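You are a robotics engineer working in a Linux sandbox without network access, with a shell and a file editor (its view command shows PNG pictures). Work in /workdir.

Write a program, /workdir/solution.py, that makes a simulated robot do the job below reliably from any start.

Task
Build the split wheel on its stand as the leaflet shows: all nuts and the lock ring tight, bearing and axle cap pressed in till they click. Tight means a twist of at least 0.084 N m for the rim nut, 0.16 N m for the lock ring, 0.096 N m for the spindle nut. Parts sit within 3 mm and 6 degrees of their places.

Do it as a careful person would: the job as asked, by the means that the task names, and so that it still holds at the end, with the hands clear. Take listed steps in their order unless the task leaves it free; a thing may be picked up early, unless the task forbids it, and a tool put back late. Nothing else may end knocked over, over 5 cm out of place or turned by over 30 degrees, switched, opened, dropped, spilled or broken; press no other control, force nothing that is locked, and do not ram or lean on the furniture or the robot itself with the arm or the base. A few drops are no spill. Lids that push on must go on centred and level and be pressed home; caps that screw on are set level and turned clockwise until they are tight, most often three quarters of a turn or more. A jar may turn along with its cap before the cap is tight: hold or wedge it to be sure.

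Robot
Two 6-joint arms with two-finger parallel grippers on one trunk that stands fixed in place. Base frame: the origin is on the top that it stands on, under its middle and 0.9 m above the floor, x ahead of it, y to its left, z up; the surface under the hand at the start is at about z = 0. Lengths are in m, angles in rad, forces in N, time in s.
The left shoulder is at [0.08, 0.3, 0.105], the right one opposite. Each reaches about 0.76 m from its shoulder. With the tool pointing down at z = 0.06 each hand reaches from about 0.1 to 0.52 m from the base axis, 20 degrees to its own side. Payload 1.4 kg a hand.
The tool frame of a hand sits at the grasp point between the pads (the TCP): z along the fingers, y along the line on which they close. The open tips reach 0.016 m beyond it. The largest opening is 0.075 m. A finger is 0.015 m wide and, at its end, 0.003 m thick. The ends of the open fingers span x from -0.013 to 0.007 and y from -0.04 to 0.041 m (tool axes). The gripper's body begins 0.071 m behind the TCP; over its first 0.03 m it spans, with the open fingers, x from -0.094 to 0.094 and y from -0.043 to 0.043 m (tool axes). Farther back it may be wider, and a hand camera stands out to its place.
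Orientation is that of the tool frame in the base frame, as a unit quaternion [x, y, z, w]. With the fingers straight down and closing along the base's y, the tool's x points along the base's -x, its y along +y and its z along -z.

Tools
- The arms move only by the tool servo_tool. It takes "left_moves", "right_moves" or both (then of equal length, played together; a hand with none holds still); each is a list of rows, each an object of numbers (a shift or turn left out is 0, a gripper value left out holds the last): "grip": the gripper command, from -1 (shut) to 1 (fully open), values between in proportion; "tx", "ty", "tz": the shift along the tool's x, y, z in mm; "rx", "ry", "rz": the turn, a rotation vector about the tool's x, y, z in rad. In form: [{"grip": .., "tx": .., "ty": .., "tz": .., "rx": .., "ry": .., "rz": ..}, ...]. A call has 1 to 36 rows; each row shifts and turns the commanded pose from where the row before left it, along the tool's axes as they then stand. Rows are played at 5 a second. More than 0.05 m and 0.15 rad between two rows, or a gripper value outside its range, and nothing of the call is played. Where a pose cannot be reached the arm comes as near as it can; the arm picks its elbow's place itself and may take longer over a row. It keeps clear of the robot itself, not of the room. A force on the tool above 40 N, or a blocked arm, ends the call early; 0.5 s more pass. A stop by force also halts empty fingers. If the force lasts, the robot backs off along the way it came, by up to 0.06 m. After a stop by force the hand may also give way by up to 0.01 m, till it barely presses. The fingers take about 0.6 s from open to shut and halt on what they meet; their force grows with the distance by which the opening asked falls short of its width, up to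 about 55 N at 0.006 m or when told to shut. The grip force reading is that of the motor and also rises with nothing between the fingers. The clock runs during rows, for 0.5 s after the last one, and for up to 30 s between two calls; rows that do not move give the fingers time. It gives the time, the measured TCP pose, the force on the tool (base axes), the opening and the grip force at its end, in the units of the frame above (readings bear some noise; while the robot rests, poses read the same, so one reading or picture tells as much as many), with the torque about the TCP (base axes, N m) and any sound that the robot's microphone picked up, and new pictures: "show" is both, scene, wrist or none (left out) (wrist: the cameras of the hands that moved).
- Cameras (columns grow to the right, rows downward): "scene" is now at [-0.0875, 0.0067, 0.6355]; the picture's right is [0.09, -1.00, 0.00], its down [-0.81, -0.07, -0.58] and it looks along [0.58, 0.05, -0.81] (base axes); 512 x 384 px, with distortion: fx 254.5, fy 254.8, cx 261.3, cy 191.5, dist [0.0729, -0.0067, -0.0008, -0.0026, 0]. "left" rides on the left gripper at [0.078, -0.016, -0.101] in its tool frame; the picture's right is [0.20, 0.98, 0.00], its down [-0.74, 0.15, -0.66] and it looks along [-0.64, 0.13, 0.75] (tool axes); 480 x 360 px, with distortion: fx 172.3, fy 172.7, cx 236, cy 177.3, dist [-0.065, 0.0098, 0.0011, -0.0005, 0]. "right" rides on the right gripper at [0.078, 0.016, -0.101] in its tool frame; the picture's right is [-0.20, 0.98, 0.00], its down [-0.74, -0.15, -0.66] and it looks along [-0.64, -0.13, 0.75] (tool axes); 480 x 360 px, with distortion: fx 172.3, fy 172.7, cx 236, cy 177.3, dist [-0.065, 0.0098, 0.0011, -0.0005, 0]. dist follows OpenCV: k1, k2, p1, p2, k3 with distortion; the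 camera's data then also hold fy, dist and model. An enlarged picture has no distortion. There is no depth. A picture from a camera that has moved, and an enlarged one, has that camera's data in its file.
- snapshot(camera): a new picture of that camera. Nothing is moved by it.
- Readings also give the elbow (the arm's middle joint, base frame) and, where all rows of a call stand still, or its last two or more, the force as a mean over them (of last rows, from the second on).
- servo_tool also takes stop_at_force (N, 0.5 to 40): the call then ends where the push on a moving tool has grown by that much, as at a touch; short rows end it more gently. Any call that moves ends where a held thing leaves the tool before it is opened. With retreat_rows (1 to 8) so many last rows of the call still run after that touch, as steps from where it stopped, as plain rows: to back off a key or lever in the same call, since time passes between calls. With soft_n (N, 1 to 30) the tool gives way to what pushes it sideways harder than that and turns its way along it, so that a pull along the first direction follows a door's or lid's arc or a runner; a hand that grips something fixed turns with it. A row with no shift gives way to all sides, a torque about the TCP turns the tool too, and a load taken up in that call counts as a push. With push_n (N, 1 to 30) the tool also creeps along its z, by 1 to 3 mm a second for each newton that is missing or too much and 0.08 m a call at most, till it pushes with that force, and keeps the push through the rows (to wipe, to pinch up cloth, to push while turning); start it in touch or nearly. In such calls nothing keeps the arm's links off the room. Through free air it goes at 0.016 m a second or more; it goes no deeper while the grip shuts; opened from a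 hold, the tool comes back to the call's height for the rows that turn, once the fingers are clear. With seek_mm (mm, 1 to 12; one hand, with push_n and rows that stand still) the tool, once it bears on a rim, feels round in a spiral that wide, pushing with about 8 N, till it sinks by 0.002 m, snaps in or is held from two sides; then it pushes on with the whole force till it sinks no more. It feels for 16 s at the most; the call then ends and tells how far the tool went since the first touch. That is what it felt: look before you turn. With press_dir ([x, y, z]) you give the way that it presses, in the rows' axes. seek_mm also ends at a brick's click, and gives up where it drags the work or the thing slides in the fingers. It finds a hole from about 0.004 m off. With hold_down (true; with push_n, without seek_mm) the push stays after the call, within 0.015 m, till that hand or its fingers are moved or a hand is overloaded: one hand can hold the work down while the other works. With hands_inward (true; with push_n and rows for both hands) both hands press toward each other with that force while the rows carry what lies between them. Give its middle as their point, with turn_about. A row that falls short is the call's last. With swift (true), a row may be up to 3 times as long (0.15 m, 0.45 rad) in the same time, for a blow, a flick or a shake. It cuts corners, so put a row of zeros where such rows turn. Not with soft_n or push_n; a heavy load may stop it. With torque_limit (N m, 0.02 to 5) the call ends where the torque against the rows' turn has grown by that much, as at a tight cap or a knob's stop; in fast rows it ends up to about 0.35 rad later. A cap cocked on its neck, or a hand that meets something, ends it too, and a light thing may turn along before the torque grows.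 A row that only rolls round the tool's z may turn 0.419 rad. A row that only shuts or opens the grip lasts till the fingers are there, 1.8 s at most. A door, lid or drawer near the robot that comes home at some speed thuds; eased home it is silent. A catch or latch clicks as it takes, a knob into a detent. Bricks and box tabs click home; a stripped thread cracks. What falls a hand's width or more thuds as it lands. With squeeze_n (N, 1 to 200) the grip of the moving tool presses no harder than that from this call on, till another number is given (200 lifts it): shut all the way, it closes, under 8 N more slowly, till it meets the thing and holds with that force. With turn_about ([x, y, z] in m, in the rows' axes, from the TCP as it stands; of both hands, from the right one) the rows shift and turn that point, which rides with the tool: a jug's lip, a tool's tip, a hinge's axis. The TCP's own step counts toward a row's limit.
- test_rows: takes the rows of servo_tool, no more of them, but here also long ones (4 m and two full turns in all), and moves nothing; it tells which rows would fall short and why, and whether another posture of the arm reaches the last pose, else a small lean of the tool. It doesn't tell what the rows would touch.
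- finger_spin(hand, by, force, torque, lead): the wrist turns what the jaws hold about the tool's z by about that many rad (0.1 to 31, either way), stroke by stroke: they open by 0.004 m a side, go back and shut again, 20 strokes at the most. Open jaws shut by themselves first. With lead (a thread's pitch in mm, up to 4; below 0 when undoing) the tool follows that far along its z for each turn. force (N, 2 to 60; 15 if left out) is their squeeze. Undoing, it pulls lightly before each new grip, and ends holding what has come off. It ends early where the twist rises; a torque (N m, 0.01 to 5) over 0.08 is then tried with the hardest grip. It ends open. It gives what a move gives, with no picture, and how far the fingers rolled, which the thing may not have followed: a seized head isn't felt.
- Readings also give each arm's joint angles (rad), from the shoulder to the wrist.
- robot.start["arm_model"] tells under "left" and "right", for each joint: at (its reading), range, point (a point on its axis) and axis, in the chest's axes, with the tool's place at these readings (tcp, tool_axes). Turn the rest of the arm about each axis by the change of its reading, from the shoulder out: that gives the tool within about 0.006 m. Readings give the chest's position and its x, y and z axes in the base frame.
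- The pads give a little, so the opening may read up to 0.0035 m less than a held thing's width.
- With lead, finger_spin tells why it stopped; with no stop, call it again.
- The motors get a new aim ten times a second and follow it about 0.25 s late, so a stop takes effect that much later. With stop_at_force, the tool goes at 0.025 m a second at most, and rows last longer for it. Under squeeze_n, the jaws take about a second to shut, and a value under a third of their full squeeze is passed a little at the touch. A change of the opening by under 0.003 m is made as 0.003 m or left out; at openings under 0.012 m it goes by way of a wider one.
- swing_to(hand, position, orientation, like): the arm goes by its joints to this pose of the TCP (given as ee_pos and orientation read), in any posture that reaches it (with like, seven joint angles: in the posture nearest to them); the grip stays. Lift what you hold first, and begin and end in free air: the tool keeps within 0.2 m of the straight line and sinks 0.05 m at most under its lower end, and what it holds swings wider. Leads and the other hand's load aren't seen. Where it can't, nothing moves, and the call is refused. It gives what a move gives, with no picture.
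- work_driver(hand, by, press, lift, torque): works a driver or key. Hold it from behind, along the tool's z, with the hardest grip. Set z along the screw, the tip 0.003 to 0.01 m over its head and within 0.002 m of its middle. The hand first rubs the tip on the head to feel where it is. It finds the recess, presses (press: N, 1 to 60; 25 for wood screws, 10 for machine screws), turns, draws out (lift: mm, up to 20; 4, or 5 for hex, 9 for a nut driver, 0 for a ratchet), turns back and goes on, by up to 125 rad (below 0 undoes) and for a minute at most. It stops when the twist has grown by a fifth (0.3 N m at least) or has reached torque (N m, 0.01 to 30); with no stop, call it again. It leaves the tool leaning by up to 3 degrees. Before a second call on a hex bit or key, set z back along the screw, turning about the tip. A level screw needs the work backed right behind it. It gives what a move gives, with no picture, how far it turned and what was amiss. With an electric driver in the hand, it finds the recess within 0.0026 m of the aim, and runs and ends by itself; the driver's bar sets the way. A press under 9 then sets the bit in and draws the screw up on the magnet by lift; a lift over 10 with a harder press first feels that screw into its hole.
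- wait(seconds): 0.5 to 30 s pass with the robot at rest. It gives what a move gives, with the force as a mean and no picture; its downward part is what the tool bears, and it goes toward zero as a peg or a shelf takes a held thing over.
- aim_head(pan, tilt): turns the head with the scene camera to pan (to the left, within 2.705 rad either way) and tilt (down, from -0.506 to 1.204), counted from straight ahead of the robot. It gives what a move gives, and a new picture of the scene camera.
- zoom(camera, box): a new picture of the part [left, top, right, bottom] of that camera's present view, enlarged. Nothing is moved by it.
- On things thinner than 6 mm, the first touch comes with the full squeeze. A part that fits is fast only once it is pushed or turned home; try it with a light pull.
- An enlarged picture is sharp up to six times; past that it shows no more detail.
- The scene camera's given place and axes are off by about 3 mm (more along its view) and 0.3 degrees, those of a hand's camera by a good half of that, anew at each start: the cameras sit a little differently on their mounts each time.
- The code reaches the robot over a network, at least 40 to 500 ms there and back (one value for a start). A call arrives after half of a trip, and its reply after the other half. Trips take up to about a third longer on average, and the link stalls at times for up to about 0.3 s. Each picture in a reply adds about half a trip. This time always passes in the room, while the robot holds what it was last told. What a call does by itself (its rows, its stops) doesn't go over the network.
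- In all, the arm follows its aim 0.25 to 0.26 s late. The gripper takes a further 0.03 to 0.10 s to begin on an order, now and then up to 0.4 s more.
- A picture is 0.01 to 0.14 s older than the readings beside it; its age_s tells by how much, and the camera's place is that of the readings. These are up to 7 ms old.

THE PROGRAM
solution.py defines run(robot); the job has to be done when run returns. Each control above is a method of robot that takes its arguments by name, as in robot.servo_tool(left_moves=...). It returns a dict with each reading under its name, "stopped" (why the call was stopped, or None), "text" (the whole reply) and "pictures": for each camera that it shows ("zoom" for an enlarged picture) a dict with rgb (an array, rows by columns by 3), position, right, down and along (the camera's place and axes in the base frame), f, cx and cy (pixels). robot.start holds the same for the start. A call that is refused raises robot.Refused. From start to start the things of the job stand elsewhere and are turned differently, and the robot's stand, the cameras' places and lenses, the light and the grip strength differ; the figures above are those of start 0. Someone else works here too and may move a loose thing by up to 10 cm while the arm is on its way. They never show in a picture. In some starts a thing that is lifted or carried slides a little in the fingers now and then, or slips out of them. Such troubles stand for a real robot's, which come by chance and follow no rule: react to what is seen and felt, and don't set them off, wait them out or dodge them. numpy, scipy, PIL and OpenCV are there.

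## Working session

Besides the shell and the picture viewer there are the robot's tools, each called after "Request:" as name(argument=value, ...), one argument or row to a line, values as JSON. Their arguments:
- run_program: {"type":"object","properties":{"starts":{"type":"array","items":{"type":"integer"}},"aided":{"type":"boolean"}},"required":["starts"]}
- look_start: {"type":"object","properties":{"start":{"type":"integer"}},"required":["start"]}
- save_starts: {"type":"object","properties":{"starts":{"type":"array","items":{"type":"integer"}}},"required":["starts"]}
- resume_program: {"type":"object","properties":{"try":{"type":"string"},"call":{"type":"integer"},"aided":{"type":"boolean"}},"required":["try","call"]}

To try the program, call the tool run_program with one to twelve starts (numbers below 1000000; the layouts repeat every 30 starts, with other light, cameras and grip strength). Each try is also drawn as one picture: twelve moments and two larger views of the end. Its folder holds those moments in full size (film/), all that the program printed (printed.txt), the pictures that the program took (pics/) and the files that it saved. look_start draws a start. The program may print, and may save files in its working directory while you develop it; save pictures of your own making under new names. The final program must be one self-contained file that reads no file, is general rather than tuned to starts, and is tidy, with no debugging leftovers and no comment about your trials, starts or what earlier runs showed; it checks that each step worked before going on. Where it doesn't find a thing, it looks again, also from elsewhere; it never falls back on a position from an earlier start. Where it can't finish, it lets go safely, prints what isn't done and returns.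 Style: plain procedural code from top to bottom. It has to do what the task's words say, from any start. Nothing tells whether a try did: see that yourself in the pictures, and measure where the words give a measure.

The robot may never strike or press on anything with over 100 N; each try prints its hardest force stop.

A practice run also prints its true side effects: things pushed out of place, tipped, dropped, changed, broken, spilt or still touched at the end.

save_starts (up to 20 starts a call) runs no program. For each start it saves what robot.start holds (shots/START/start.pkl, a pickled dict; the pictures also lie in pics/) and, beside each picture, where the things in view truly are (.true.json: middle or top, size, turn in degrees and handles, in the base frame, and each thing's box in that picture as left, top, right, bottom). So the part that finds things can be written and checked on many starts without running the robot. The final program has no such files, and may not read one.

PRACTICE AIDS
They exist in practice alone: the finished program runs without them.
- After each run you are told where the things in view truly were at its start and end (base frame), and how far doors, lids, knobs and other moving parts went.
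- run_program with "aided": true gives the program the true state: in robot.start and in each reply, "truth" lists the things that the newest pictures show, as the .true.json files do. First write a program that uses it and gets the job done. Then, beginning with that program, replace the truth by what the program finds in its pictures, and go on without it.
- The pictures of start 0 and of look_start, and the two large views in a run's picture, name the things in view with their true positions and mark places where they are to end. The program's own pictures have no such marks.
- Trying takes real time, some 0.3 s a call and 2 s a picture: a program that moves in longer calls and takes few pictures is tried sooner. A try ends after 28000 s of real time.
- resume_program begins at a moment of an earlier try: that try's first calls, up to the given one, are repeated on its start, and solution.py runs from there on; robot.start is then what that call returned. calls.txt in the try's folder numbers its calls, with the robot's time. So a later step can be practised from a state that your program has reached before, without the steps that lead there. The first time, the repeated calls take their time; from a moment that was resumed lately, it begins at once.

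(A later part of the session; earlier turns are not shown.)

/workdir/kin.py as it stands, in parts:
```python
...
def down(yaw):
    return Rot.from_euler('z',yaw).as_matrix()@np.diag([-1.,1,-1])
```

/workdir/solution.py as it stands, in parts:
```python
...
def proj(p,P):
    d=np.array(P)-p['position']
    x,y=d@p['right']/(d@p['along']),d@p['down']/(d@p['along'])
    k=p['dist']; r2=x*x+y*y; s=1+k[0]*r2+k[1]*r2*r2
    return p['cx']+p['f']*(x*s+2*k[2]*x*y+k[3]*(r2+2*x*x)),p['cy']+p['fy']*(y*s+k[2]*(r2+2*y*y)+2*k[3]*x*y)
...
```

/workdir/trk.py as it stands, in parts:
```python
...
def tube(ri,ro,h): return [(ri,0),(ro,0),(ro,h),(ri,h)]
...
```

View /tmp/m.png

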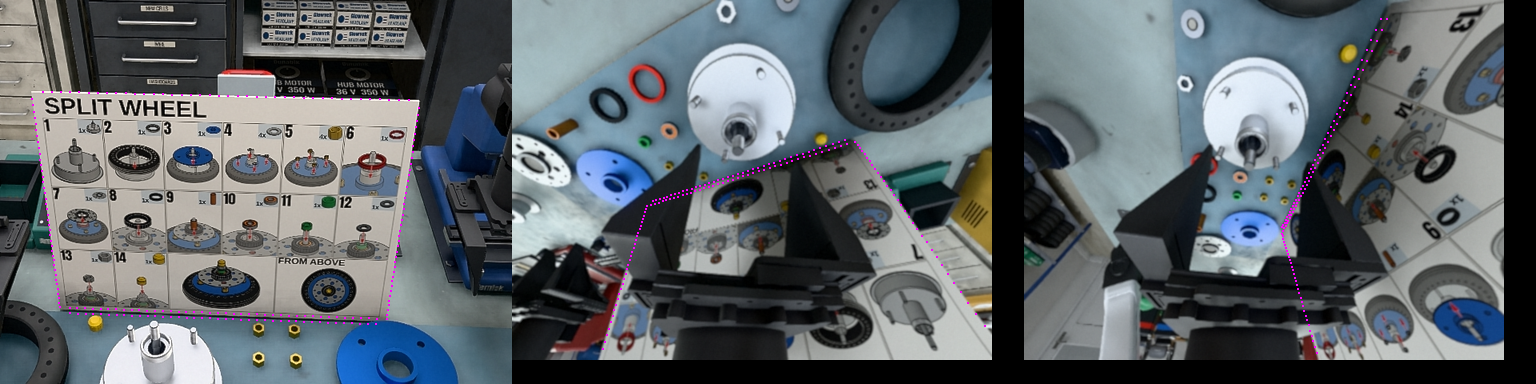

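```bash
cd /workdir; mkdir -p src
cat > src/a_head.py <<'E'
"""Builds the split wheel on its stand, step by step as the leaflet shows.

The scene camera maps the kit. Each hand then calibrates itself against that map with its own
camera, and every grasp and fitting is aimed by matching models of the parts to a close picture.
"""
from types import SimpleNamespace as Thing

import cv2
import numpy as np
from scipy.ndimage import map_coordinates
from scipy.spatial.transform import Rotation

MM = 0.001
DEG = np.pi / 180
UP = np.array([0.0, 0.0, 1.0])
BOARD = 9 * MM
TIP = 16 * MM
OPENING = 75 * MM
STUD_CIRCLE = 50 * MM


def ring(inner, outer, height):
    return [(inner, 0), (outer, 0), (outer, height), (inner, height)]


def bolt_circle(radius, count, first):
    angles = (first + np.arange(count) * 360 / count) * DEG
    return [(radius * np.cos(a), radius * np.sin(a)) for a in angles]


# Shapes in mm. profile: the (radius, height) outline that is turned about the part's axis;
# marks: further circles (radius, height, x, y); period: the turn after which it looks the same.
SHAPES = {
    "hub": dict(profile=[(0, 0), (25, 0), (25, 15.7), (68.8, 15.7), (68.8, 18.4), (61, 18.4), (61, 46),
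                         (59.05, 50.4), (17, 50.4), (17, 93.6), (15.8, 95.2), (13.9, 95.2), (13.2, 88),
                         (9.3, 88), (9.3, 49), (5, 49), (5, 126), (4.2, 127.1), (0, 127.1)], period=90),
    "stud": dict(profile=[(0, 0), (3.9, 0), (3.9, 21.6), (3, 22.9), (0, 22.9)]),
    "tyre": dict(profile=[(61.5, 2), (70, 0), (80, 0.5), (88.4, 4.8), (91.6, 12), (92, 18.5), (91.6, 25),
                          (88.4, 32.2), (80, 36.5), (70, 37), (61.5, 35)]),
    "outer rim": dict(profile=[(17.6, 0), (59, 0), (59, 6), (68.7, 6), (68.7, 9), (23, 9), (23, 19), (17.6, 19)],
                      marks=[(4.55, 9, x, y) for x, y in bolt_circle(50, 4, 45)], period=90),
    "rim washer": dict(profile=ring(4.5, 8.5, 2)),
    "rim nut": dict(profile=ring(4.2, 6.5, 10), hexagon=True, period=60),
    "disc spacer": dict(profile=ring(17.8, 22.3, 8)),
    "brake rotor": dict(profile=[(17.8, 0), (54.8, 0), (54.8, 3), (23.7, 3), (23.7, 9), (17.8, 9)]),
    "lock ring": dict(profile=ring(17.3, 23.5, 9)),
    "spacer tube": dict(profile=ring(5.5, 7.9, 38)),
    "hub bearing": dict(profile=ring(5.4, 12.8, 8), marks=[(10.6, 8, 0, 0)]),
    "axle spacer": dict(profile=ring(5.8, 8.9, 10)),
    "wide washer": dict(profile=ring(5.5, 12.5, 3)),
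    "spindle nut": dict(profile=ring(5.2, 8.5, 9), hexagon=True, period=60),
    "axle cap": dict(profile=[(0, 0), (8.5, 0), (8.5, 11), (5.6, 14.1), (0, 14.1)]),
}


# ---------------------------------------------------------------- poses

def pose(position=(0, 0, 0), turn=(0, 0, 0)):
    """A 4 x 4 pose from a position and a rotation vector."""
    T = np.eye(4)
    T[:3, :3] = Rotation.from_rotvec(turn).as_matrix()
    T[:3, 3] = position
    return T


def nudged(T, step):
    """T shifted by step[:3] and turned about its own origin by step[3:], both in the outer axes."""
    out = pose(T[:3, 3] + step[:3], step[3:])
    out[:3, :3] = out[:3, :3] @ T[:3, :3]
    return out


def raised(T, height):
    return pose(height * UP) @ T


def difference(A, B):
    """The step that nudges B into A."""
    turn = Rotation.from_matrix(A[..., :3, :3] @ np.swapaxes(B[..., :3, :3], -1, -2)).as_rotvec()
    return np.concatenate([A[..., :3, 3] - B[..., :3, 3], turn], -1)


def inverse(T):
    return np.linalg.inv(T)


def carried(T, points):
    return points @ np.swapaxes(T[..., :3, :3], -1, -2) + T[..., None, :3, 3]


def unit(v):
    return v / (np.linalg.norm(v, axis=-1, keepdims=True) + 1e-12)


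def heading(T):
    return np.arctan2(T[1, 0], T[0, 0])


def lean(T):
    return np.arccos(np.clip(T[2, 2], -1, 1))


def wrapped(angle, period=2 * np.pi):
    return (angle + period / 2) % period - period / 2


def spread(xy=0.0, z=0.0, tilt=0.0, yaw=0.0):
    """The covariance of a pose from its uncertainties in mm and degrees."""
    return np.diag(np.array([xy * MM, xy * MM, z * MM, tilt * DEG, tilt * DEG, yaw * DEG]) ** 2)


# ---------------------------------------------------------------- models of the parts and the fingers

def profile_of(kind):
    return np.array(SHAPES[kind]["profile"], float) * MM


def radius_of(kind):
    return profile_of(kind)[:, 0].max()


def height_of(kind):
    return profile_of(kind)[:, 1].max()


def section_of(kind):
    """The signed distance (m) to the profile, on a grid of 0.25 mm that begins 20 mm under the foot."""
    shape = SHAPES[kind]
    if "section" not in shape:
        corners = np.array(shape["profile"], float) + [0, 20]
        filled = np.zeros((corners.max(0)[::-1] * 4 + 80).astype(int), np.uint8)
        cv2.fillPoly(filled, [np.rint(corners * 4).astype(np.int32)], 1)
        outside, inside = (cv2.distanceTransform(m, cv2.DIST_L2, 5) for m in (1 - filled, filled))
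        shape["section"] = (outside - np.maximum(inside - 1, 0)) * MM / 4
    return shape["section"]


def distance_to(kind, points):
    """How far points in the part's own frame lie outside it; good up to 20 mm."""
    section = section_of(kind)
    column = np.rint(np.hypot(points[..., 0], points[..., 1]) * 4000).astype(int)
    row = np.rint(points[..., 2] * 4000).astype(int) + 80
    return section[np.clip(row, 0, section.shape[0] - 1), np.minimum(column, section.shape[1] - 1)]


def solids_of(part):
    """The (kind, pose) pairs that make up a part."""
    solids = [(part.kind, part.pose)]
    if part.kind == "hub":
        solids += [("stud", part.pose @ pose((x, y, 50.4 * MM))) for x, y in bolt_circle(STUD_CIRCLE, 4, 45)]
    return solids


def outline(kind, eye, spacing):
    """Points and tangents of the edges and silhouettes that face the eye, all in the part's frame."""
    shape, profile = SHAPES[kind], profile_of(kind)
    sides = np.roll(profile, -1, 0) - profile
    normals = unit(np.c_[sides[:, 1], -sides[:, 0]])
    points, tangents = [], []

    def add_circle(radius, centre, faces=None):
        angles = np.linspace(0, 2 * np.pi, int(np.clip(2 * np.pi * radius / spacing, 16, 160)), endpoint=False)
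        out = np.c_[np.cos(angles), np.sin(angles), 0 * angles]
        on = out * radius + centre
        keep = np.ones(len(on), bool)
        if faces is not None:
            a, b = (((eye - on) * (out * n[0] + UP * n[1])).sum(1) > 0 for n in faces)
            keep = (a != b) | (a & b & (faces[0] @ faces[1] < 0.75))
        points.append(on[keep])
        tangents.append(np.cross(UP, out)[keep])

    def add_line(a, b):
        count = int(np.clip(np.linalg.norm(b - a) / spacing, 2, 20))
        points.append(np.linspace(a, b, count + 2)[1:-1])
        tangents.append(np.tile(unit(b - a), (count, 1)))

    for i, (r, z) in enumerate(profile):
        before, after = normals[i - 1], normals[i]
        if r == 0 or before[0] * after[1] <= before[1] * after[0]:
            continue
        if shape.get("hexagon") and r == profile[:, 0].max():
            corners = np.array([(x, y, z) for x, y in bolt_circle(r / np.cos(30 * DEG), 6, 0)])
            middles = (corners + np.roll(corners, -1, 0)) / 2
            facing = ((eye - middles) * middles)[:, :2].sum(1) > 0
            for k in range(6):
                if facing[k] or (eye[2] - z) * (2 * (z > 0) - 1) > 0:
                    add_line(corners[k], corners[(k + 1) % 6])
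                if z == 0 and facing[k] != facing[k - 1]:
                    add_line(corners[k], corners[k] + UP * sides[i, 1])
            continue
        add_circle(r, UP * z, (before, after))
        if after[0] > 0.9999 and sides[i, 1] > 3 * MM and np.hypot(*eye[:2]) > r:
            for side in (1, -1):
                angle = np.arctan2(eye[1], eye[0]) + side * np.arccos(r / np.hypot(*eye[:2]))
                foot = np.array([r * np.cos(angle), r * np.sin(angle), z])
                add_line(foot, foot + UP * sides[i, 1])
    for r, z, x, y in shape.get("marks", []):
        add_circle(r * MM, np.array([x, y, z]) * MM)
    return np.vstack(points), np.vstack(tangents)


def finger_back(z):
    """The tool x of a finger's sloping edge at the tool z."""
    return np.interp(z, np.array([-60, -40, -20, 0, 16]) * MM, np.array([-94, -62, -41, -20, -5]) * MM)


def finger_thickness(z):
    return np.interp(z, np.array([-60, 0, 16]) * MM, np.array([33, 7, 3]) * MM)


def in_fingers(points, width):
    """Which points of the tool frame lie in the fingers or the gripper's body, with a little to spare."""
    x, y, z = points[..., 0], np.abs(points[..., 1]) - width / 2, points[..., 2]
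    return ((z < TIP + MM) & (x < 8 * MM) & (x > finger_back(z) - MM)
            & ((y > -0.5 * MM) | (z < -58 * MM)) & (y < finger_thickness(z) + 1.5 * MM))


def hidden(points, eye, solids, tool=None, width=0.0):
    """Which points the solids or the fingers hide from the eye."""
    rays, reach = unit(eye - points), np.linalg.norm(eye - points, axis=1)
    out = np.zeros(len(points), bool)
    if tool is not None:
        steps = np.arange(70, 160, 1.5) * MM
        along = carried(inverse(tool), eye - steps[:, None] * rays[:, None])
        out = (in_fingers(along, width) & (steps < reach[:, None] + MM)).any(1)
    for kind, T in solids:
        size = np.hypot(radius_of(kind), height_of(kind) / 2)
        steps = np.cumsum(np.minimum(0.3 * 1.15 ** np.arange(100), 2.5)) * MM
        steps = steps[steps < 2 * size]
        start, way = carried(inverse(T), points), rays @ T[:3, :3]
        to_middle = UP * height_of(kind) / 2 - start
        nearest = np.clip((to_middle * way).sum(1), 0, reach)
        near = ~out & (np.linalg.norm(to_middle - nearest[:, None] * way, axis=1) < size)
        lengths = np.maximum(nearest[near] - size, 0)[:, None] + steps
        along = start[near, None] + lengths[..., None] * way[near, None]
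        out[near] = (distance_to(kind, along) < -0.2 * MM).any(1)
    return out
E
cat > src/b_vision.py <<'E'


# ---------------------------------------------------------------- pictures

def camera_pose(picture):
    T = pose(picture["position"])
    T[:3, :3] = Rotation.from_matrix(np.c_[picture["right"], picture["down"], picture["along"]]).as_matrix()
    return T


def view_of(picture, camera):
    """An enlarged picture, ready for matching, as taken from the given camera pose."""
    rgb = picture["rgb"].astype(np.float32)
    return Thing(pose=camera, f=picture["f"], centre=np.array([picture["cx"], picture["cy"]]), rgb=rgb,
                 tones=np.sqrt(cv2.GaussianBlur(rgb, (0, 0), 0.8) + 10), edges=None)


def project(view, points):
    seen = carried(inverse(view.pose), points)
    return view.centre + view.f * seen[..., :2] / np.maximum(seen[..., 2:], 1e-3)


def in_view(view, points, margin=4):
    pixels = project(view, points)
    return ((pixels > margin) & (pixels < np.array(view.rgb.shape[1::-1]) - 1 - margin)).all(-1)


def zoom_box(lens, camera, points, least):
    """The box of the plain picture that holds the points, at least so many pixels wide."""
    seen = carried(inverse(camera), np.asarray(points, float))
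    xy = np.clip(seen[:, :2] / np.maximum(seen[:, 2:], 1e-3), -1.6, 1.6)
    r2 = (xy ** 2).sum(1, keepdims=True)
    pixels = [lens["cx"], lens["cy"]] + lens["f"] * xy * (1 + lens["dist"][0] * r2 + lens["dist"][1] * r2 ** 2)
    size = np.array(lens["rgb"].shape[1::-1])
    low, high = np.clip(pixels.min(0), 0, size), np.clip(pixels.max(0), 0, size)
    half = size * np.clip(((high - low) / size).max(), least / size[0], 0.8) / 2
    middle = np.clip((low + high) / 2, half, size - half)
    return [int(v) for v in np.r_[middle - half, middle + half]]


def edge_maps(tones):
    """Edge strength from 0 to 1 for each of eight directions."""
    gx, gy = cv2.Sobel(tones, -1, 1, 0) / 8, cv2.Sobel(tones, -1, 0, 1) / 8
    xx, xy, yy = (gx * gx).sum(2), (gx * gy).sum(2), (gy * gy).sum(2)
    strength, direction = np.sqrt(xx + yy), np.arctan2(2 * xy, xx - yy)
    crest = np.clip(2.5 * (strength / (cv2.GaussianBlur(strength, (0, 0), 2.5) + 0.01) - 0.8), 0, 1)
    weight = crest * (xx + yy) / (xx + yy + 0.2 ** 2)
    return np.array([weight * np.exp(4 * (np.cos(direction - k * np.pi / 4) - 1)) for k in range(8)], np.float32)


def direction_bins(normals):
    return np.rint(np.arctan2(normals[:, 1], normals[:, 0]) / (np.pi / 8)).astype(int) % 8


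def nearest_edges(view, pixels, normals, reach):
    """How far along each normal the picture's edge lies, and whether there is one."""
    steps = np.arange(-reach - 1, reach + 1.1, 0.5)
    line = pixels[:, None] + steps[:, None] * normals[:, None]
    tones = np.stack([map_coordinates(view.tones[..., c], [line[..., 1], line[..., 0]], order=1, mode="nearest")
                      for c in range(3)], -1)
    slope = np.linalg.norm(tones[:, 2:] - tones[:, :-2], axis=-1)
    peaks = (slope[:, 1:-1] >= slope[:, :-2]) & (slope[:, 1:-1] > slope[:, 2:])
    best = np.argmax(peaks * slope[:, 1:-1] * np.exp(-(steps[2:-2] / reach) ** 2), 1) + 1
    a, b, c = (slope[np.arange(len(best)), best + k] for k in (-1, 0, 1))
    return steps[best + 1] + 0.25 * (a - c) / np.minimum(a - 2 * b + c, -1e-6), peaks.any(1) & (b > 0.12)


def visible_edges(view, parts, others, tool=None, width=0.0):
    """For each part, the points and tangents (in its own frame) of the edges that the view shows."""
    eye, found = view.pose[:3, 3], []
    solids = [solid for part in list(parts) + list(others) for solid in solids_of(part)]
    for part in parts:
        points, tangents = [], []
        for kind, T in solids_of(part):
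            on, along = outline(kind, carried(inverse(T), eye[None])[0], 4 * np.linalg.norm(T[:3, 3] - eye) / view.f)
            points.append(carried(T, on))
            tangents.append(along @ T[:3, :3].T)
        points, tangents = np.vstack(points), np.vstack(tangents)
        keep = in_view(view, points)
        if keep.any():
            keep[keep] = ~hidden(points[keep], eye, solids, tool, width)
        found.append((carried(inverse(part.pose), points[keep]), tangents[keep] @ part.pose[:3, :3]))
    return found


def pixel_motion(view, points, centre):
    """How the pixels of the points move with a step about the centre: an array of n x 2 x 6."""
    seen = carried(inverse(view.pose), points)
    axes = view.pose[:3, :3].T
    shift = view.f / seen[:, 2, None, None] * (axes[:2] - (seen[:, :2] / seen[:, 2:])[..., None] * axes[2])
    return np.concatenate([shift, np.cross((points - centre)[:, None], shift)], -1)


def edge_pixels(view, points, tangents):
    pixels = project(view, points)
    along = unit(project(view, points + 0.1 * MM * tangents) - pixels)
    return pixels, np.c_[along[:, 1], -along[:, 0]]


def root_of(covariance):
    values, vectors = np.linalg.eigh(covariance)
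    keep = values > 1e-12
    return vectors[:, keep] * np.sqrt(values[keep])


def search_step(view, points, tangents, centre, covariance):
    """The step that best lays the edges on the picture, by a random search that narrows down."""
    root, rng = root_of(covariance), np.random.default_rng(len(points))
    if len(points) < 12 or root.size == 0:
        return np.zeros(6)
    if view.edges is None:
        view.edges = edge_maps(view.tones)
    chosen = rng.permutation(len(points))[:350]
    pixels, normals = edge_pixels(view, points[chosen], tangents[chosen])
    motion = (pixel_motion(view, points[chosen], centre) @ root).astype(np.float32)
    effect = np.einsum("nai,naj->ij", motion, motion) / len(motion)
    mean, scatter, bins = np.zeros(len(effect)), np.eye(len(effect)), direction_bins(normals)
    for attempt in range(16):
        blur = np.sqrt(np.trace(effect @ scatter))
        if blur < 0.8:
            break
        shrink = max(1, int(blur / 6))
        maps = np.array([cv2.GaussianBlur(cv2.resize(m, None, fx=1 / shrink, fy=1 / shrink, interpolation=cv2.INTER_AREA),
                                          (0, 0), max(0.2 * blur / shrink, 0.6)) for m in view.edges])
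        tries = rng.multivariate_normal(mean, scatter, 1200 if attempt else 5000).astype(np.float32)
        u, v = (np.clip((pixels[:, k] + 0.5 + tries @ motion[:, k].T) / shrink, 0, maps.shape[2 - k] - 1).astype(int)
                for k in (0, 1))
        score = np.log(maps[bins, v, u].mean(1) + 1e-4) - 0.006 * (tries ** 2).sum(1)
        elite = tries[np.argsort(-score)[:45]]
        mean, scatter = elite.mean(0), 0.2 * scatter + 0.9 * np.atleast_2d(np.cov(elite.T))
    return root @ mean


def refine(sightings, movers, reaches=(4, 3, 2, 2)):
    """Fits poses to edges. Each mover has a pose, the pose expected of it, and that one's covariance.

    A sighting has a view, edges in a part's frame, place() that gives that part's and the camera's
    pose, and the movers (with a sign) that move the part in the picture. Leaves each mover's pose
    and remaining covariance, and each sighting's share of edges that matched.
    """
    roots = [root_of(m.doubt) for m in movers]
    ends = np.cumsum([0] + [root.shape[1] for root in roots])
    column = {id(m): (slice(ends[i], ends[i + 1]), roots[i]) for i, m in enumerate(movers)}
    sightings = [s for s in sightings if len(s.points)]
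    for reach in reaches if sightings else ():
        rows, offsets, found = [], [], []
        for s in sightings:
            T, s.view.pose = s.place()
            points = carried(T, s.points)
            pixels, normals = edge_pixels(s.view, points, s.tangents @ T[:3, :3].T)
            offset, ok = nearest_edges(s.view, pixels, normals, reach)
            row = np.zeros((len(points), ends[-1]))
            for mover, sign, frame in s.movers:
                span, root = column[id(mover)]
                axes = np.kron(np.eye(2), frame[:3, :3])
                motion = pixel_motion(s.view, points, (frame @ mover.pose)[:3, 3])
                row[:, span] = sign * np.einsum("na,nai->ni", normals, motion) @ axes @ root
            rows.append(row), offsets.append(offset), found.append(ok & in_view(s.view, points, 2))
        rows, offsets, found = np.vstack(rows), np.concatenate(offsets), np.concatenate(found)
        pull = np.concatenate([np.linalg.lstsq(root, difference(m.expected, m.pose), rcond=None)[0]
                               for m, root in zip(movers, roots)])
        change = np.zeros(ends[-1])
        for scale in reach / np.array([1.5, 2.5, 3.0]):
            weights = found / (1 + ((offsets - rows @ change) / scale) ** 2) ** 2 / 1.5 ** 2
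            remaining = np.linalg.inv(rows.T @ (rows * weights[:, None]) + np.eye(ends[-1]))
            change = remaining @ (rows.T @ (weights * offsets) + pull)
        for m in movers:
            span, root = column[id(m)]
            m.pose, m.left = nudged(m.pose, root @ change[span]), root @ remaining[span, span] @ root.T
        matched = found & (np.abs(offsets - rows @ change) < 1.0)
        for s, part in zip(sightings, np.split(matched, np.cumsum([len(s.points) for s in sightings]))):
            s.match = part.mean()
    for s in sightings:
        s.view.pose = s.place()[1]
E
cat > src/c_arm.py <<'E'


# ---------------------------------------------------------------- the arm and its calibration

JOINTS = [0, 1, 3, 4, 5, 6]


def screw(axes, points, angles):
    """The motions of turning by the angles about the axes through the points."""
    T = np.tile(np.eye(4), (len(angles), 1, 1))
    T[:, :3, :3] = Rotation.from_rotvec(angles[:, None] * axes).as_matrix()
    T[:, :3, 3] = points - T[:, :3, :3] @ points
    return T


def links(arm, q, errors=None):
    """For rows of joint angles: the motion of each link from the model's posture, and the tool's pose.

    The errors hold a small step for each joint and the tool, and how far three joints sag under their lever.
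    """
    q = np.atleast_2d(q)
    T, chain = np.eye(4), []
    if errors is not None:
        errors = np.broadcast_to(errors, (len(q), 45))
        ideal, tool = links(arm, q)
        wrist = carried(ideal[4], arm.points[5:])[:, 0]
        q = q.copy()
        for k in (1, 2, 3):
            lever = wrist - carried(ideal[k], arm.points[k:k + 1])[:, 0]
            q[:, k] += errors[:, 41 + k] * (np.hypot(lever[:, 0], lever[:, 1]) - 0.25 * (k < 3)) / 0.25
    for k in range(7):
        if errors is not None:
            centre = arm.points[k] if k < 6 else arm.home[:3, 3]
            slip = np.tile(np.eye(4), (len(q), 1, 1))
            slip[:, :3, :3] = Rotation.from_rotvec(errors[:, 6 * k + 3:6 * k + 6].copy()).as_matrix()
            slip[:, :3, 3] = centre - slip[:, :3, :3] @ centre + errors[:, 6 * k:6 * k + 3]
            T = T @ slip
        if k < 6:
            T = T @ screw(arm.axes[k], arm.points[k], q[:, k] - arm.rest[k])
            chain.append(T)
    return chain, T @ arm.home


def joints_for(arm, targets):
    """Joint readings that truly bring the tool to each target, and how far they stay from their limits."""
    targets = np.reshape(targets, (-1, 4, 4))
    wrist = carried(targets, carried(inverse(arm.home), arm.points[5:]))[:, 0] - arm.points[0]
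    bearing = np.arctan2(wrist[:, 1], wrist[:, 0])
    q = np.tile([0, 0.6, 1.2, 1.2, np.pi / 2, 0], (len(targets), 1))
    q[:, 0] = bearing * np.sign(arm.axes[0, 2])
    q[:, 5] = wrapped(np.arctan2(-targets[:, 0, 1], targets[:, 1, 1]) - bearing) * np.sign(arm.axes[5, 2])
    for _ in range(12):
        chain, tool = links(arm, q, arm.errors)
        miss = difference(targets, tool)
        if np.abs(miss).max() < 2e-5:
            break
        axes = np.stack([T[:, :3, :3] @ axis for T, axis in zip(chain, arm.axes)], 1)
        points = np.stack([carried(T, point[None])[:, 0] for T, point in zip(chain, arm.points)], 1)
        J = np.concatenate([np.cross(axes, tool[:, None, :3, 3] - points), axes], 2)
        step = np.linalg.solve(J @ np.swapaxes(J, 1, 2) + 1e-5 * np.eye(6), J @ miss[..., None])[..., 0]
        q += step / np.maximum(1, np.abs(step).max(1, keepdims=True) / 0.4)
    room = np.minimum(q - arm.limits[:, 0], arm.limits[:, 1] - q).min(1)
    return q, np.where(np.abs(miss).max(1) < 0.5 * MM, room, -1.0)


def note_readings(arm, reply):
    arm.reading = pose(reply[arm.name + "_ee_pos"], Rotation.from_quat(reply[arm.name + "_orientation"]).as_rotvec())
    arm.q = np.array(reply[arm.name + "_joint angles"])[JOINTS]
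    arm.width = reply[arm.name + "_grip_width"]
    arm.force = np.array(reply[arm.name + "_wrist_force"])


def make_arm(robot, name):
    start, model = robot.start, robot.start["arm_model"][name]
    chest = pose(start["chest position"])
    chest[:3, :3] = np.array(start["chest axes"]).T
    home = pose(model["tcp"], Rotation.from_matrix(np.array(model["tool_axes"]).T).as_rotvec())
    arm = Thing(name=name, home=chest @ home, rest=np.array(model["at"])[JOINTS],
                limits=np.array(model["range"])[JOINTS], lens=start["pictures"][name],
                axes=unit(np.array(model["axis"])[JOINTS] @ chest[:3, :3].T),
                points=carried(chest, np.array(model["point"])[JOINTS]),
                errors=np.zeros(45), play=np.zeros(6), held=None, calibrated=False)
    note_readings(arm, start)
    arm.aim = arm.reading
    arm.mount = inverse(arm.reading) @ camera_pose(arm.lens)
    arm.doubt = np.zeros((45, 45))
    for k in range(7):
        block = spread(5, 5, 0.7, 0.7) if k == 0 else spread(1, 1, 0.25, 0.25)
        if k < 6:
            block[3:, 3:] += np.outer(arm.axes[k], arm.axes[k]) * (1.5 * DEG) ** 2
        arm.doubt[6 * k:6 * k + 6, 6 * k:6 * k + 6] = block
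    arm.doubt[42:, 42:] = np.eye(3) * (0.6 * DEG) ** 2
    return arm


def modelled_tool(arm):
    return links(arm, arm.q, arm.errors)[1][0] @ inverse(links(arm, arm.q)[1][0]) @ arm.reading


def tool_pose(arm):
    """Where the tool truly is: the reading, the calibration, and what the last look showed beyond both."""
    return nudged(modelled_tool(arm), arm.play)


def error_effects(arm):
    tools = links(arm, np.tile(arm.q, (46, 1)), arm.errors + 1e-5 * np.eye(46, 45))[1]
    return difference(tools[:45], tools[45]).T / 1e-5


def tool_doubt(arm):
    effects = error_effects(arm)
    return effects @ arm.doubt @ effects.T + spread(0.6, 0.5, 0.15, 0.15)


def learn_tool(arm, seen, remaining):
    """Takes in a fit of the tool's pose that began from modelled_tool and tool_doubt."""
    doubt = tool_doubt(arm)
    gain = arm.doubt @ error_effects(arm).T @ np.linalg.inv(doubt)
    arm.errors = arm.errors + gain @ difference(seen, modelled_tool(arm))
    arm.doubt = arm.doubt - gain @ (doubt - remaining) @ gain.T
    arm.play = difference(seen, modelled_tool(arm))
E
cat > src/d_look.py <<'E'


# ---------------------------------------------------------------- looking with a hand's camera

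def mover(T, doubt):
    return Thing(pose=T, expected=T, doubt=doubt, left=doubt)


def take_picture(world, arm, points, least):
    camera = modelled_tool(arm) @ arm.mount
    box = zoom_box(arm.lens, camera, points, least)
    return view_of(world.robot.zoom(camera=arm.name, box=box)["pictures"]["zoom"], camera)


def match_view(world, arm, view, wanted=(), grip_doubt=None):
    """Fits the tool, the wanted parts (pairs of part and doubt) and the held part to a picture.

    Changes nothing. Returns the fit: its tool, and for each part its pose and share of matched edges.
    """
    tool = mover(modelled_tool(arm), tool_doubt(arm))
    view.pose = tool.pose @ arm.mount
    doubts = {id(part): doubt for part, doubt in wanted}
    parts = [p for p in world.parts if p.state != "lost" and p is not arm.held and (
        id(p) in doubts or np.linalg.norm(project(view, p.pose[None, :3, 3])[0] - view.centre) < 2.5 * view.f)]
    fits = [mover(p.pose, doubts.get(id(p), p.doubt)) for p in parts]
    for fit, part in zip(fits, parts):
        fit.kind, fit.part = part.kind, part
    grip = mover(arm.grip, grip_doubt) if arm.held else None
    outside = np.eye(4)

    def edges():
        view.pose = tool.pose @ arm.mount
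        held = [Thing(kind=arm.held.kind, pose=tool.pose @ grip.pose)] if grip else []
        return visible_edges(view, fits + held, [], tool.pose, arm.width)

    def search(members, seen, centre, doubt):
        points = np.vstack([carried(T, on) for T, (on, _) in zip(members, seen)])
        tangents = np.vstack([along @ T[:3, :3].T for T, (_, along) in zip(members, seen)])
        return search_step(view, points, tangents, centre, doubt)

    seen = edges()
    if grip:
        axes = np.kron(np.eye(2), tool.pose[:3, :3])
        T = tool.pose @ grip.pose
        grip.pose = nudged(grip.pose, axes.T @ search([T], seen[-1:], T[:3, 3], axes @ grip.doubt @ axes.T))
    step = search([f.pose for f in fits], seen, tool.pose[:3, 3], tool.doubt)
    tool.pose = nudged(tool.pose, -step)
    view.pose = tool.pose @ arm.mount
    for fit, its in zip(fits, seen):
        if id(fit.part) in doubts:
            fit.pose = nudged(fit.pose, search([fit.pose], [its], fit.pose[:3, 3], fit.doubt))
    for reaches in ((4, 3), (2, 2)):
        seen = edges()
        sightings = [Thing(view=view, points=on, tangents=along, match=0.0,
                           place=lambda fit=fit: (fit.pose, tool.pose @ arm.mount),
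                           movers=[(fit, 1, outside), (tool, -1, outside)]) for fit, (on, along) in zip(fits, seen)]
        if grip:
            sightings.append(Thing(view=view, points=seen[-1][0], tangents=seen[-1][1], match=0.0,
                                   place=lambda: (tool.pose @ grip.pose, tool.pose @ arm.mount),
                                   movers=[(grip, 1, tool.pose)]))
        members = fits + [grip] * bool(grip)
        refine(sightings, [tool] + members, reaches)
    for member, s in zip(members, sightings):
        member.match, member.count = s.match, len(s.points)
    count = sum(f.count for f in fits)
    return Thing(tool=tool, grip=grip, count=count, of={id(f.part): f for f in fits},
                 match=sum(f.match * f.count for f in fits) / max(count, 1))
E
cat > dv.py <<'E'
import sys,glob,pickle,time,json,os
import numpy as np, cv2
from PIL import Image
np.set_printoptions(precision=2,suppress=True,linewidth=190)
exec(compile(''.join(open(f).read() for f in sorted(glob.glob('/workdir/src/*.py'))),'/tmp/all.py','exec'),globals())
open('/tmp/all.py','w').write(''.join(open(f).read() for f in sorted(glob.glob('/workdir/src/*.py'))))
def tile(ims,cols,out='/tmp/m.png'):
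    h=max(i.shape[0] for i in ims);w=max(i.shape[1] for i in ims)
    M=np.zeros((h*((len(ims)+cols-1)//cols),w*cols,3),np.uint8)
    for k,i in enumerate(ims): M[k//cols*h:k//cols*h+i.shape[0],k%cols*w:k%cols*w+i.shape[1]]=i
    Image.fromarray(M).save(out)
TRUE=[('hub',.314,.092,.009),('tyre',.324,.294,.009),('disc spacer',.244,-.01,.009),('lock ring',.244,-.08,.009),('hub bearing',.308,-.022,.009),('axle spacer',.308,-.07,.009),('wide washer',.23,.176,.018),('spindle nut',.219,.114,.009),('spacer tube',.24,-.158,.009),('axle cap',.402,.186,.009),('outer rim',.352,-.178,.009),('brake rotor',.262,-.279,.019)]+[('rim washer',x,.422,.018) for x in(.272,.312,.352,.392)]+[('rim nut',x,y,.009) for x in(.36,.402) for y in(-.018,-.062)]
def true_world():
    return Thing(parts=[Thing(kind=k,pose=pose(p),state='loose',doubt=spread(0.1,0.1,0,0.1)) for k,*p in TRUE])
def mmdeg(x): return np.r_[x[:3]*1000,np.degrees(x[3:])]
def draw(view,fit,arm,text=''):
    im=view.rgb.astype(np.uint8).copy();fits=list(fit.of.values())
    held=[Thing(kind=arm.held.kind,pose=fit.tool.pose@fit.grip.pose)] if fit.grip else []
    for f,(on,_) in zip(fits+held,visible_edges(view,fits+held,[],fit.tool.pose,arm.width)):
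        uv=np.rint(project(view,carried(f.pose,on))).astype(int)
        im[uv[:,1],uv[:,0]]=(0,255,0) if held and f is held[0] else (255,0,255)
    cv2.putText(im,text,(3,12),0,0.4,(255,255,0),1)
    return im
E
cat > /tmp/a.py <<'E'
exec(open('/workdir/dv.py').read())
ims=[];DATA={}
for run in ['006_start0','007_start1','007_start2','007_start3']:
    L=pickle.load(open(f'/workdir/runs/{run}/log.pkl','rb'))
    arm=make_arm(Thing(start=L[0][1]),'left');w=true_world();print(run);DATA[run]=[]
    for t,r,*_ in L[1:]:
        if 'time' in r: note_readings(arm,r)
        if t!='zoom': continue
        t0=time.time()
        v=view_of(r['pictures']['zoom'],modelled_tool(arm)@arm.mount)
        fit=match_view(w,arm,v)
        if run[-1]!='0': print(arm.q,'err',mmdeg(difference(fit.tool.pose,arm.reading)),'innov',mmdeg(difference(fit.tool.pose,modelled_tool(arm))),fit.count,round(fit.match,2),round(time.time()-t0,1))
        if fit.match>0.5: learn_tool(arm,fit.tool.pose,fit.tool.left);DATA[run].append((arm.q,arm.reading,fit.tool.pose,fit.tool.left))
        ims.append(draw(v,fit,arm))
    print(np.degrees([arm.errors[6*k+3:6*k+6]@arm.axes[k] for k in range(6)]),mmdeg(arm.errors[:6]),np.degrees(arm.errors[42:]))
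tile([ims[i] for i in(17,26,36)],3)
E
rm /tmp/m.png; python3 /tmp/a.py
```

```text
006_start0
[-0.31  0.48  0.39  1.69 -1.04  1.09] [ 9.46  2.22 -3.81  0.33 -0.97  0.31] [0.39 0.07 0.  ]
007_start1
[ 0.46 -0.04  1.71  1.47  1.57  0.06] err [1.71 4.28 0.52 1.49 2.52 1.75] innov [1.71 4.28 0.52 1.49 2.52 1.75] 880 0.9 0.4
[ 0.78  0.29  1.32  1.51  1.57 -0.71] err [ 1.28  9.22 -0.69  2.46  2.06  1.82] innov [-2.68  2.87  1.34  0.32  0.15  0.08] 1027 0.9 0.3
[ 0.9   0.3   1.32  1.17  1.57 -0.01] err [ 2.88 11.28 -5.78  2.94  2.35  1.73] innov [-0.59  2.71 -1.17  0.72  0.25 -0.03] 1097 0.9 0.3
[ 1.02  0.63  1.09  1.07  1.51 -0.16] err [ 5.2  14.1  -7.82  3.36  1.99  1.68] innov [ 0.62  0.31 -0.04  0.12 -0.   -0.03] 843 0.87 0.2
[1.03 0.68 1.13 1.33 1.57 0.13] err [ 6.46 11.67 -2.41  3.36  1.43  1.73] innov [ 1.01 -1.08  0.33  0.06 -0.11 -0.15] 689 0.9 0.2
[1.03 0.2  1.44 1.21 1.61 0.13] err [ 4.15 12.08 -5.44  3.28  1.82  1.76] innov [-0.38  0.67 -0.23  0.13  0.02  0.06] 1118 0.88 0.3
[0.57 0.24 1.4  1.5  1.57 1.07] err [ 4.23  7.43 -0.83  2.27  2.47  1.62] innov [ 0.18  0.44  0.07  0.29 -0.15 -0.2 ] 1007 0.91 0.3
[-0.24  0.15  1.76  1.23  1.57  0.06] err [ 2.73 -4.66  1.08 -0.98  2.86  1.68] innov [ 0.62 -2.64 -1.09 -0.31  0.15 -0.07] 487 0.95 0.2
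[-0.22  0.29  0.82  2.55 -0.07  1.41] [15.15  2.26 -2.21  0.06 -0.79  0.22] [0.42 0.63 0.87]
007_start2
[ 0.47 -0.05  1.71  1.47  1.57  0.07] err [ 1.16 -5.93 -2.93 -0.48 -1.98 -0.93] innov [ 1.16 -5.93 -2.93 -0.48 -1.98 -0.93] 878 0.89 0.3
[ 0.79  0.29  1.33  1.52  1.57 -0.7 ] err [-1.68 -9.28 -3.58 -0.48 -1.95 -0.89] innov [-0.46 -1.31 -1.9   0.56 -0.31  0.05] 1079 0.91 0.3
[ 0.89  0.29  1.34  1.17  1.56 -0.01] err [-1.22 -9.14 -2.59 -0.2  -1.98 -0.95] innov [ 2.33  0.7  -0.13  0.46 -0.29 -0.1 ] 1044 0.9 0.2
[ 1.02  0.62  1.11  1.07  1.51 -0.16] err [-1.26 -8.93 -4.91 -0.3  -1.98 -0.78] innov [ 0.42  0.04 -0.12  0.02 -0.07  0.18] 823 0.86 0.2
[1.02 0.67 1.14 1.33 1.57 0.12] err [-2.15 -8.96 -7.49 -0.54 -1.56 -1.07] innov [-1.19 -0.8  -0.46 -0.08  0.07 -0.16] 661 0.89 0.2
[1.03 0.21 1.43 1.21 1.6  0.13] err [ -2.77 -10.16  -3.65  -0.24  -1.8   -0.9 ] innov [-0.22 -0.13 -0.4   0.21  0.05 -0.02] 1005 0.9 0.2
[0.57 0.23 1.4  1.51 1.58 1.07] err [-0.1  -5.61 -3.02 -0.6  -1.85 -1.15] innov [-0.25  0.92  0.05 -0.09 -0.06 -0.2 ] 1116 0.89 0.4
[-0.23  0.15  1.76  1.23  1.57  0.07] err [ 1.25  0.7  -2.41  0.29 -2.04 -1.08] innov [-1.2  -1.26 -0.29 -0.04  0.01 -0.1 ] 461 0.94 0.1
[-0.07  0.89 -0.13 -1.76  0.11 -1.2 ] [-6.69 -1.86 -2.18  0.06 -1.19  0.07] [0.32 0.12 0.19]
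007_start3
[ 0.46 -0.04  1.72  1.47  1.57  0.07] err [-0.19  4.08  1.5   1.35  0.98  1.18] innov [-0.19  4.08  1.5   1.35  0.98  1.18] 876 0.88 0.3
[ 0.79  0.29  1.33  1.52  1.57 -0.71] err [1.56 7.67 1.46 1.62 0.57 1.25] innov [-0.07  2.31  0.73  0.04  0.05  0.09] 1023 0.9 0.2
[ 0.89  0.29  1.32  1.18  1.57 -0.01] err [ 1.49  8.97 -2.22  1.86  0.81  1.36] innov [-2.08  1.71 -1.23  0.32  0.26 -0.02] 1089 0.9 0.3
[ 1.02  0.61  1.11  1.07  1.51 -0.16] err [ 3.34 10.53 -3.12  2.    0.53  1.37] innov [-0.31  0.23 -0.17  0.02 -0.07  0.  ] 846 0.88 0.2
[1.03 0.67 1.14 1.33 1.57 0.12] err [2.77 7.52 0.35 2.02 0.2  0.96] innov [-0.8  -1.67  0.15 -0.   -0.01 -0.3 ] 682 0.88 0.2
[1.03 0.2  1.44 1.21 1.61 0.13] err [ 2.1   9.1  -1.73  2.04  0.43  1.43] innov [-0.43  0.52 -0.22  0.17 -0.01  0.1 ] 1087 0.88 0.3
[0.57 0.24 1.4  1.5  1.57 1.07] err [0.8  3.55 0.75 1.73 1.14 0.94] innov [-0.78 -1.11  0.36  0.15  0.02 -0.22] 1025 0.9 0.3
[-0.24  0.15  1.77  1.22  1.57  0.07] err [-0.54 -3.4   1.41  0.17  1.67  1.06] innov [ 0.53 -2.67 -0.63 -0.23 -0.03 -0.06] 478 0.95 0.1
[-0.09 -0.08  0.36  1.56  0.67  0.79] [ 9.03  0.28 -1.93 -0.09 -0.33  0.09] [0.36 0.39 0.64]
```

```bash
cd /workdir && ls -la . src runs && wc -l src/*.py dv.py
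```

```text
.:
total 64
drwxr-xr-x  7 agent agent 4096 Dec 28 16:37 .
drwxr-xr-x 22 root  root  4096 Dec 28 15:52 ..
-rw-r--r--  1 agent agent 2661 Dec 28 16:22 ba.py
-rw-r--r--  1 agent agent 3559 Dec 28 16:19 dev.py
-rw-r--r--  1 agent agent 1822 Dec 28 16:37 dv.py
-rw-r--r--  1 agent agent  985 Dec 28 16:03 kin.py
-rw-r--r--  1 agent agent  676 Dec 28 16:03 mont.py
drwxr-xr-x  2 agent agent 4096 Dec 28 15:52 pics
drwxr-xr-x 11 agent agent 4096 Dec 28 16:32 runs
drwxr-xr-x 22 agent agent 4096 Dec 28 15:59 shots
-rw-r--r--  1 agent agent 1613 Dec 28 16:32 solution.py
drwxr-xr-x  2 agent agent 4096 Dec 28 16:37 src
drwxr-xr-x  3 agent agent 4096 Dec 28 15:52 start0
-rw-r--r--  1 agent agent 7378 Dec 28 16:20 trk.py

runs:
total 44
drwxr-xr-x 11 agent agent 4096 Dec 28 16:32 .
drwxr-xr-x  7 agent agent 4096 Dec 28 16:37 ..
drwxr-xr-x  4 agent agent 4096 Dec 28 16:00 002_start0
drwxr-xr-x  4 agent agent 4096 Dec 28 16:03 003_start0
drwxr-xr-x  4 agent agent 4096 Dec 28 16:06 004_start0
drwxr-xr-x  4 agent agent 4096 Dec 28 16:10 005_start0
drwxr-xr-x  4 agent agent 4096 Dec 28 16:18 006_start0
drwxr-xr-x  4 agent agent 4096 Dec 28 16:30 007_start1
drwxr-xr-x  4 agent agent 4096 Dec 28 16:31 007_start2
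drwxr-xr-x  4 agent agent 4096 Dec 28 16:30 007_start3
drwxr-xr-x  4 agent agent 4096 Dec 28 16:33 008_start0

src:
total 44
drwxr-xr-x 2 agent agent 4096 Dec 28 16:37 .
drwxr-xr-x 7 agent agent 4096 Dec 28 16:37 ..
-rw-r--r-- 1 agent agent 9862 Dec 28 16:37 a_head.py
-rw-r--r-- 1 agent agent 9114 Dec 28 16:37 b_vision.py
-rw-r--r-- 1 agent agent 5509 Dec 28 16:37 c_arm.py
-rw-r--r-- 1 agent agent 3358 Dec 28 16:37 d_look.py
  237 src/a_head.py
  174 src/b_vision.py
  121 src/c_arm.py
   67 src/d_look.py
   23 dv.py
  622 total
```

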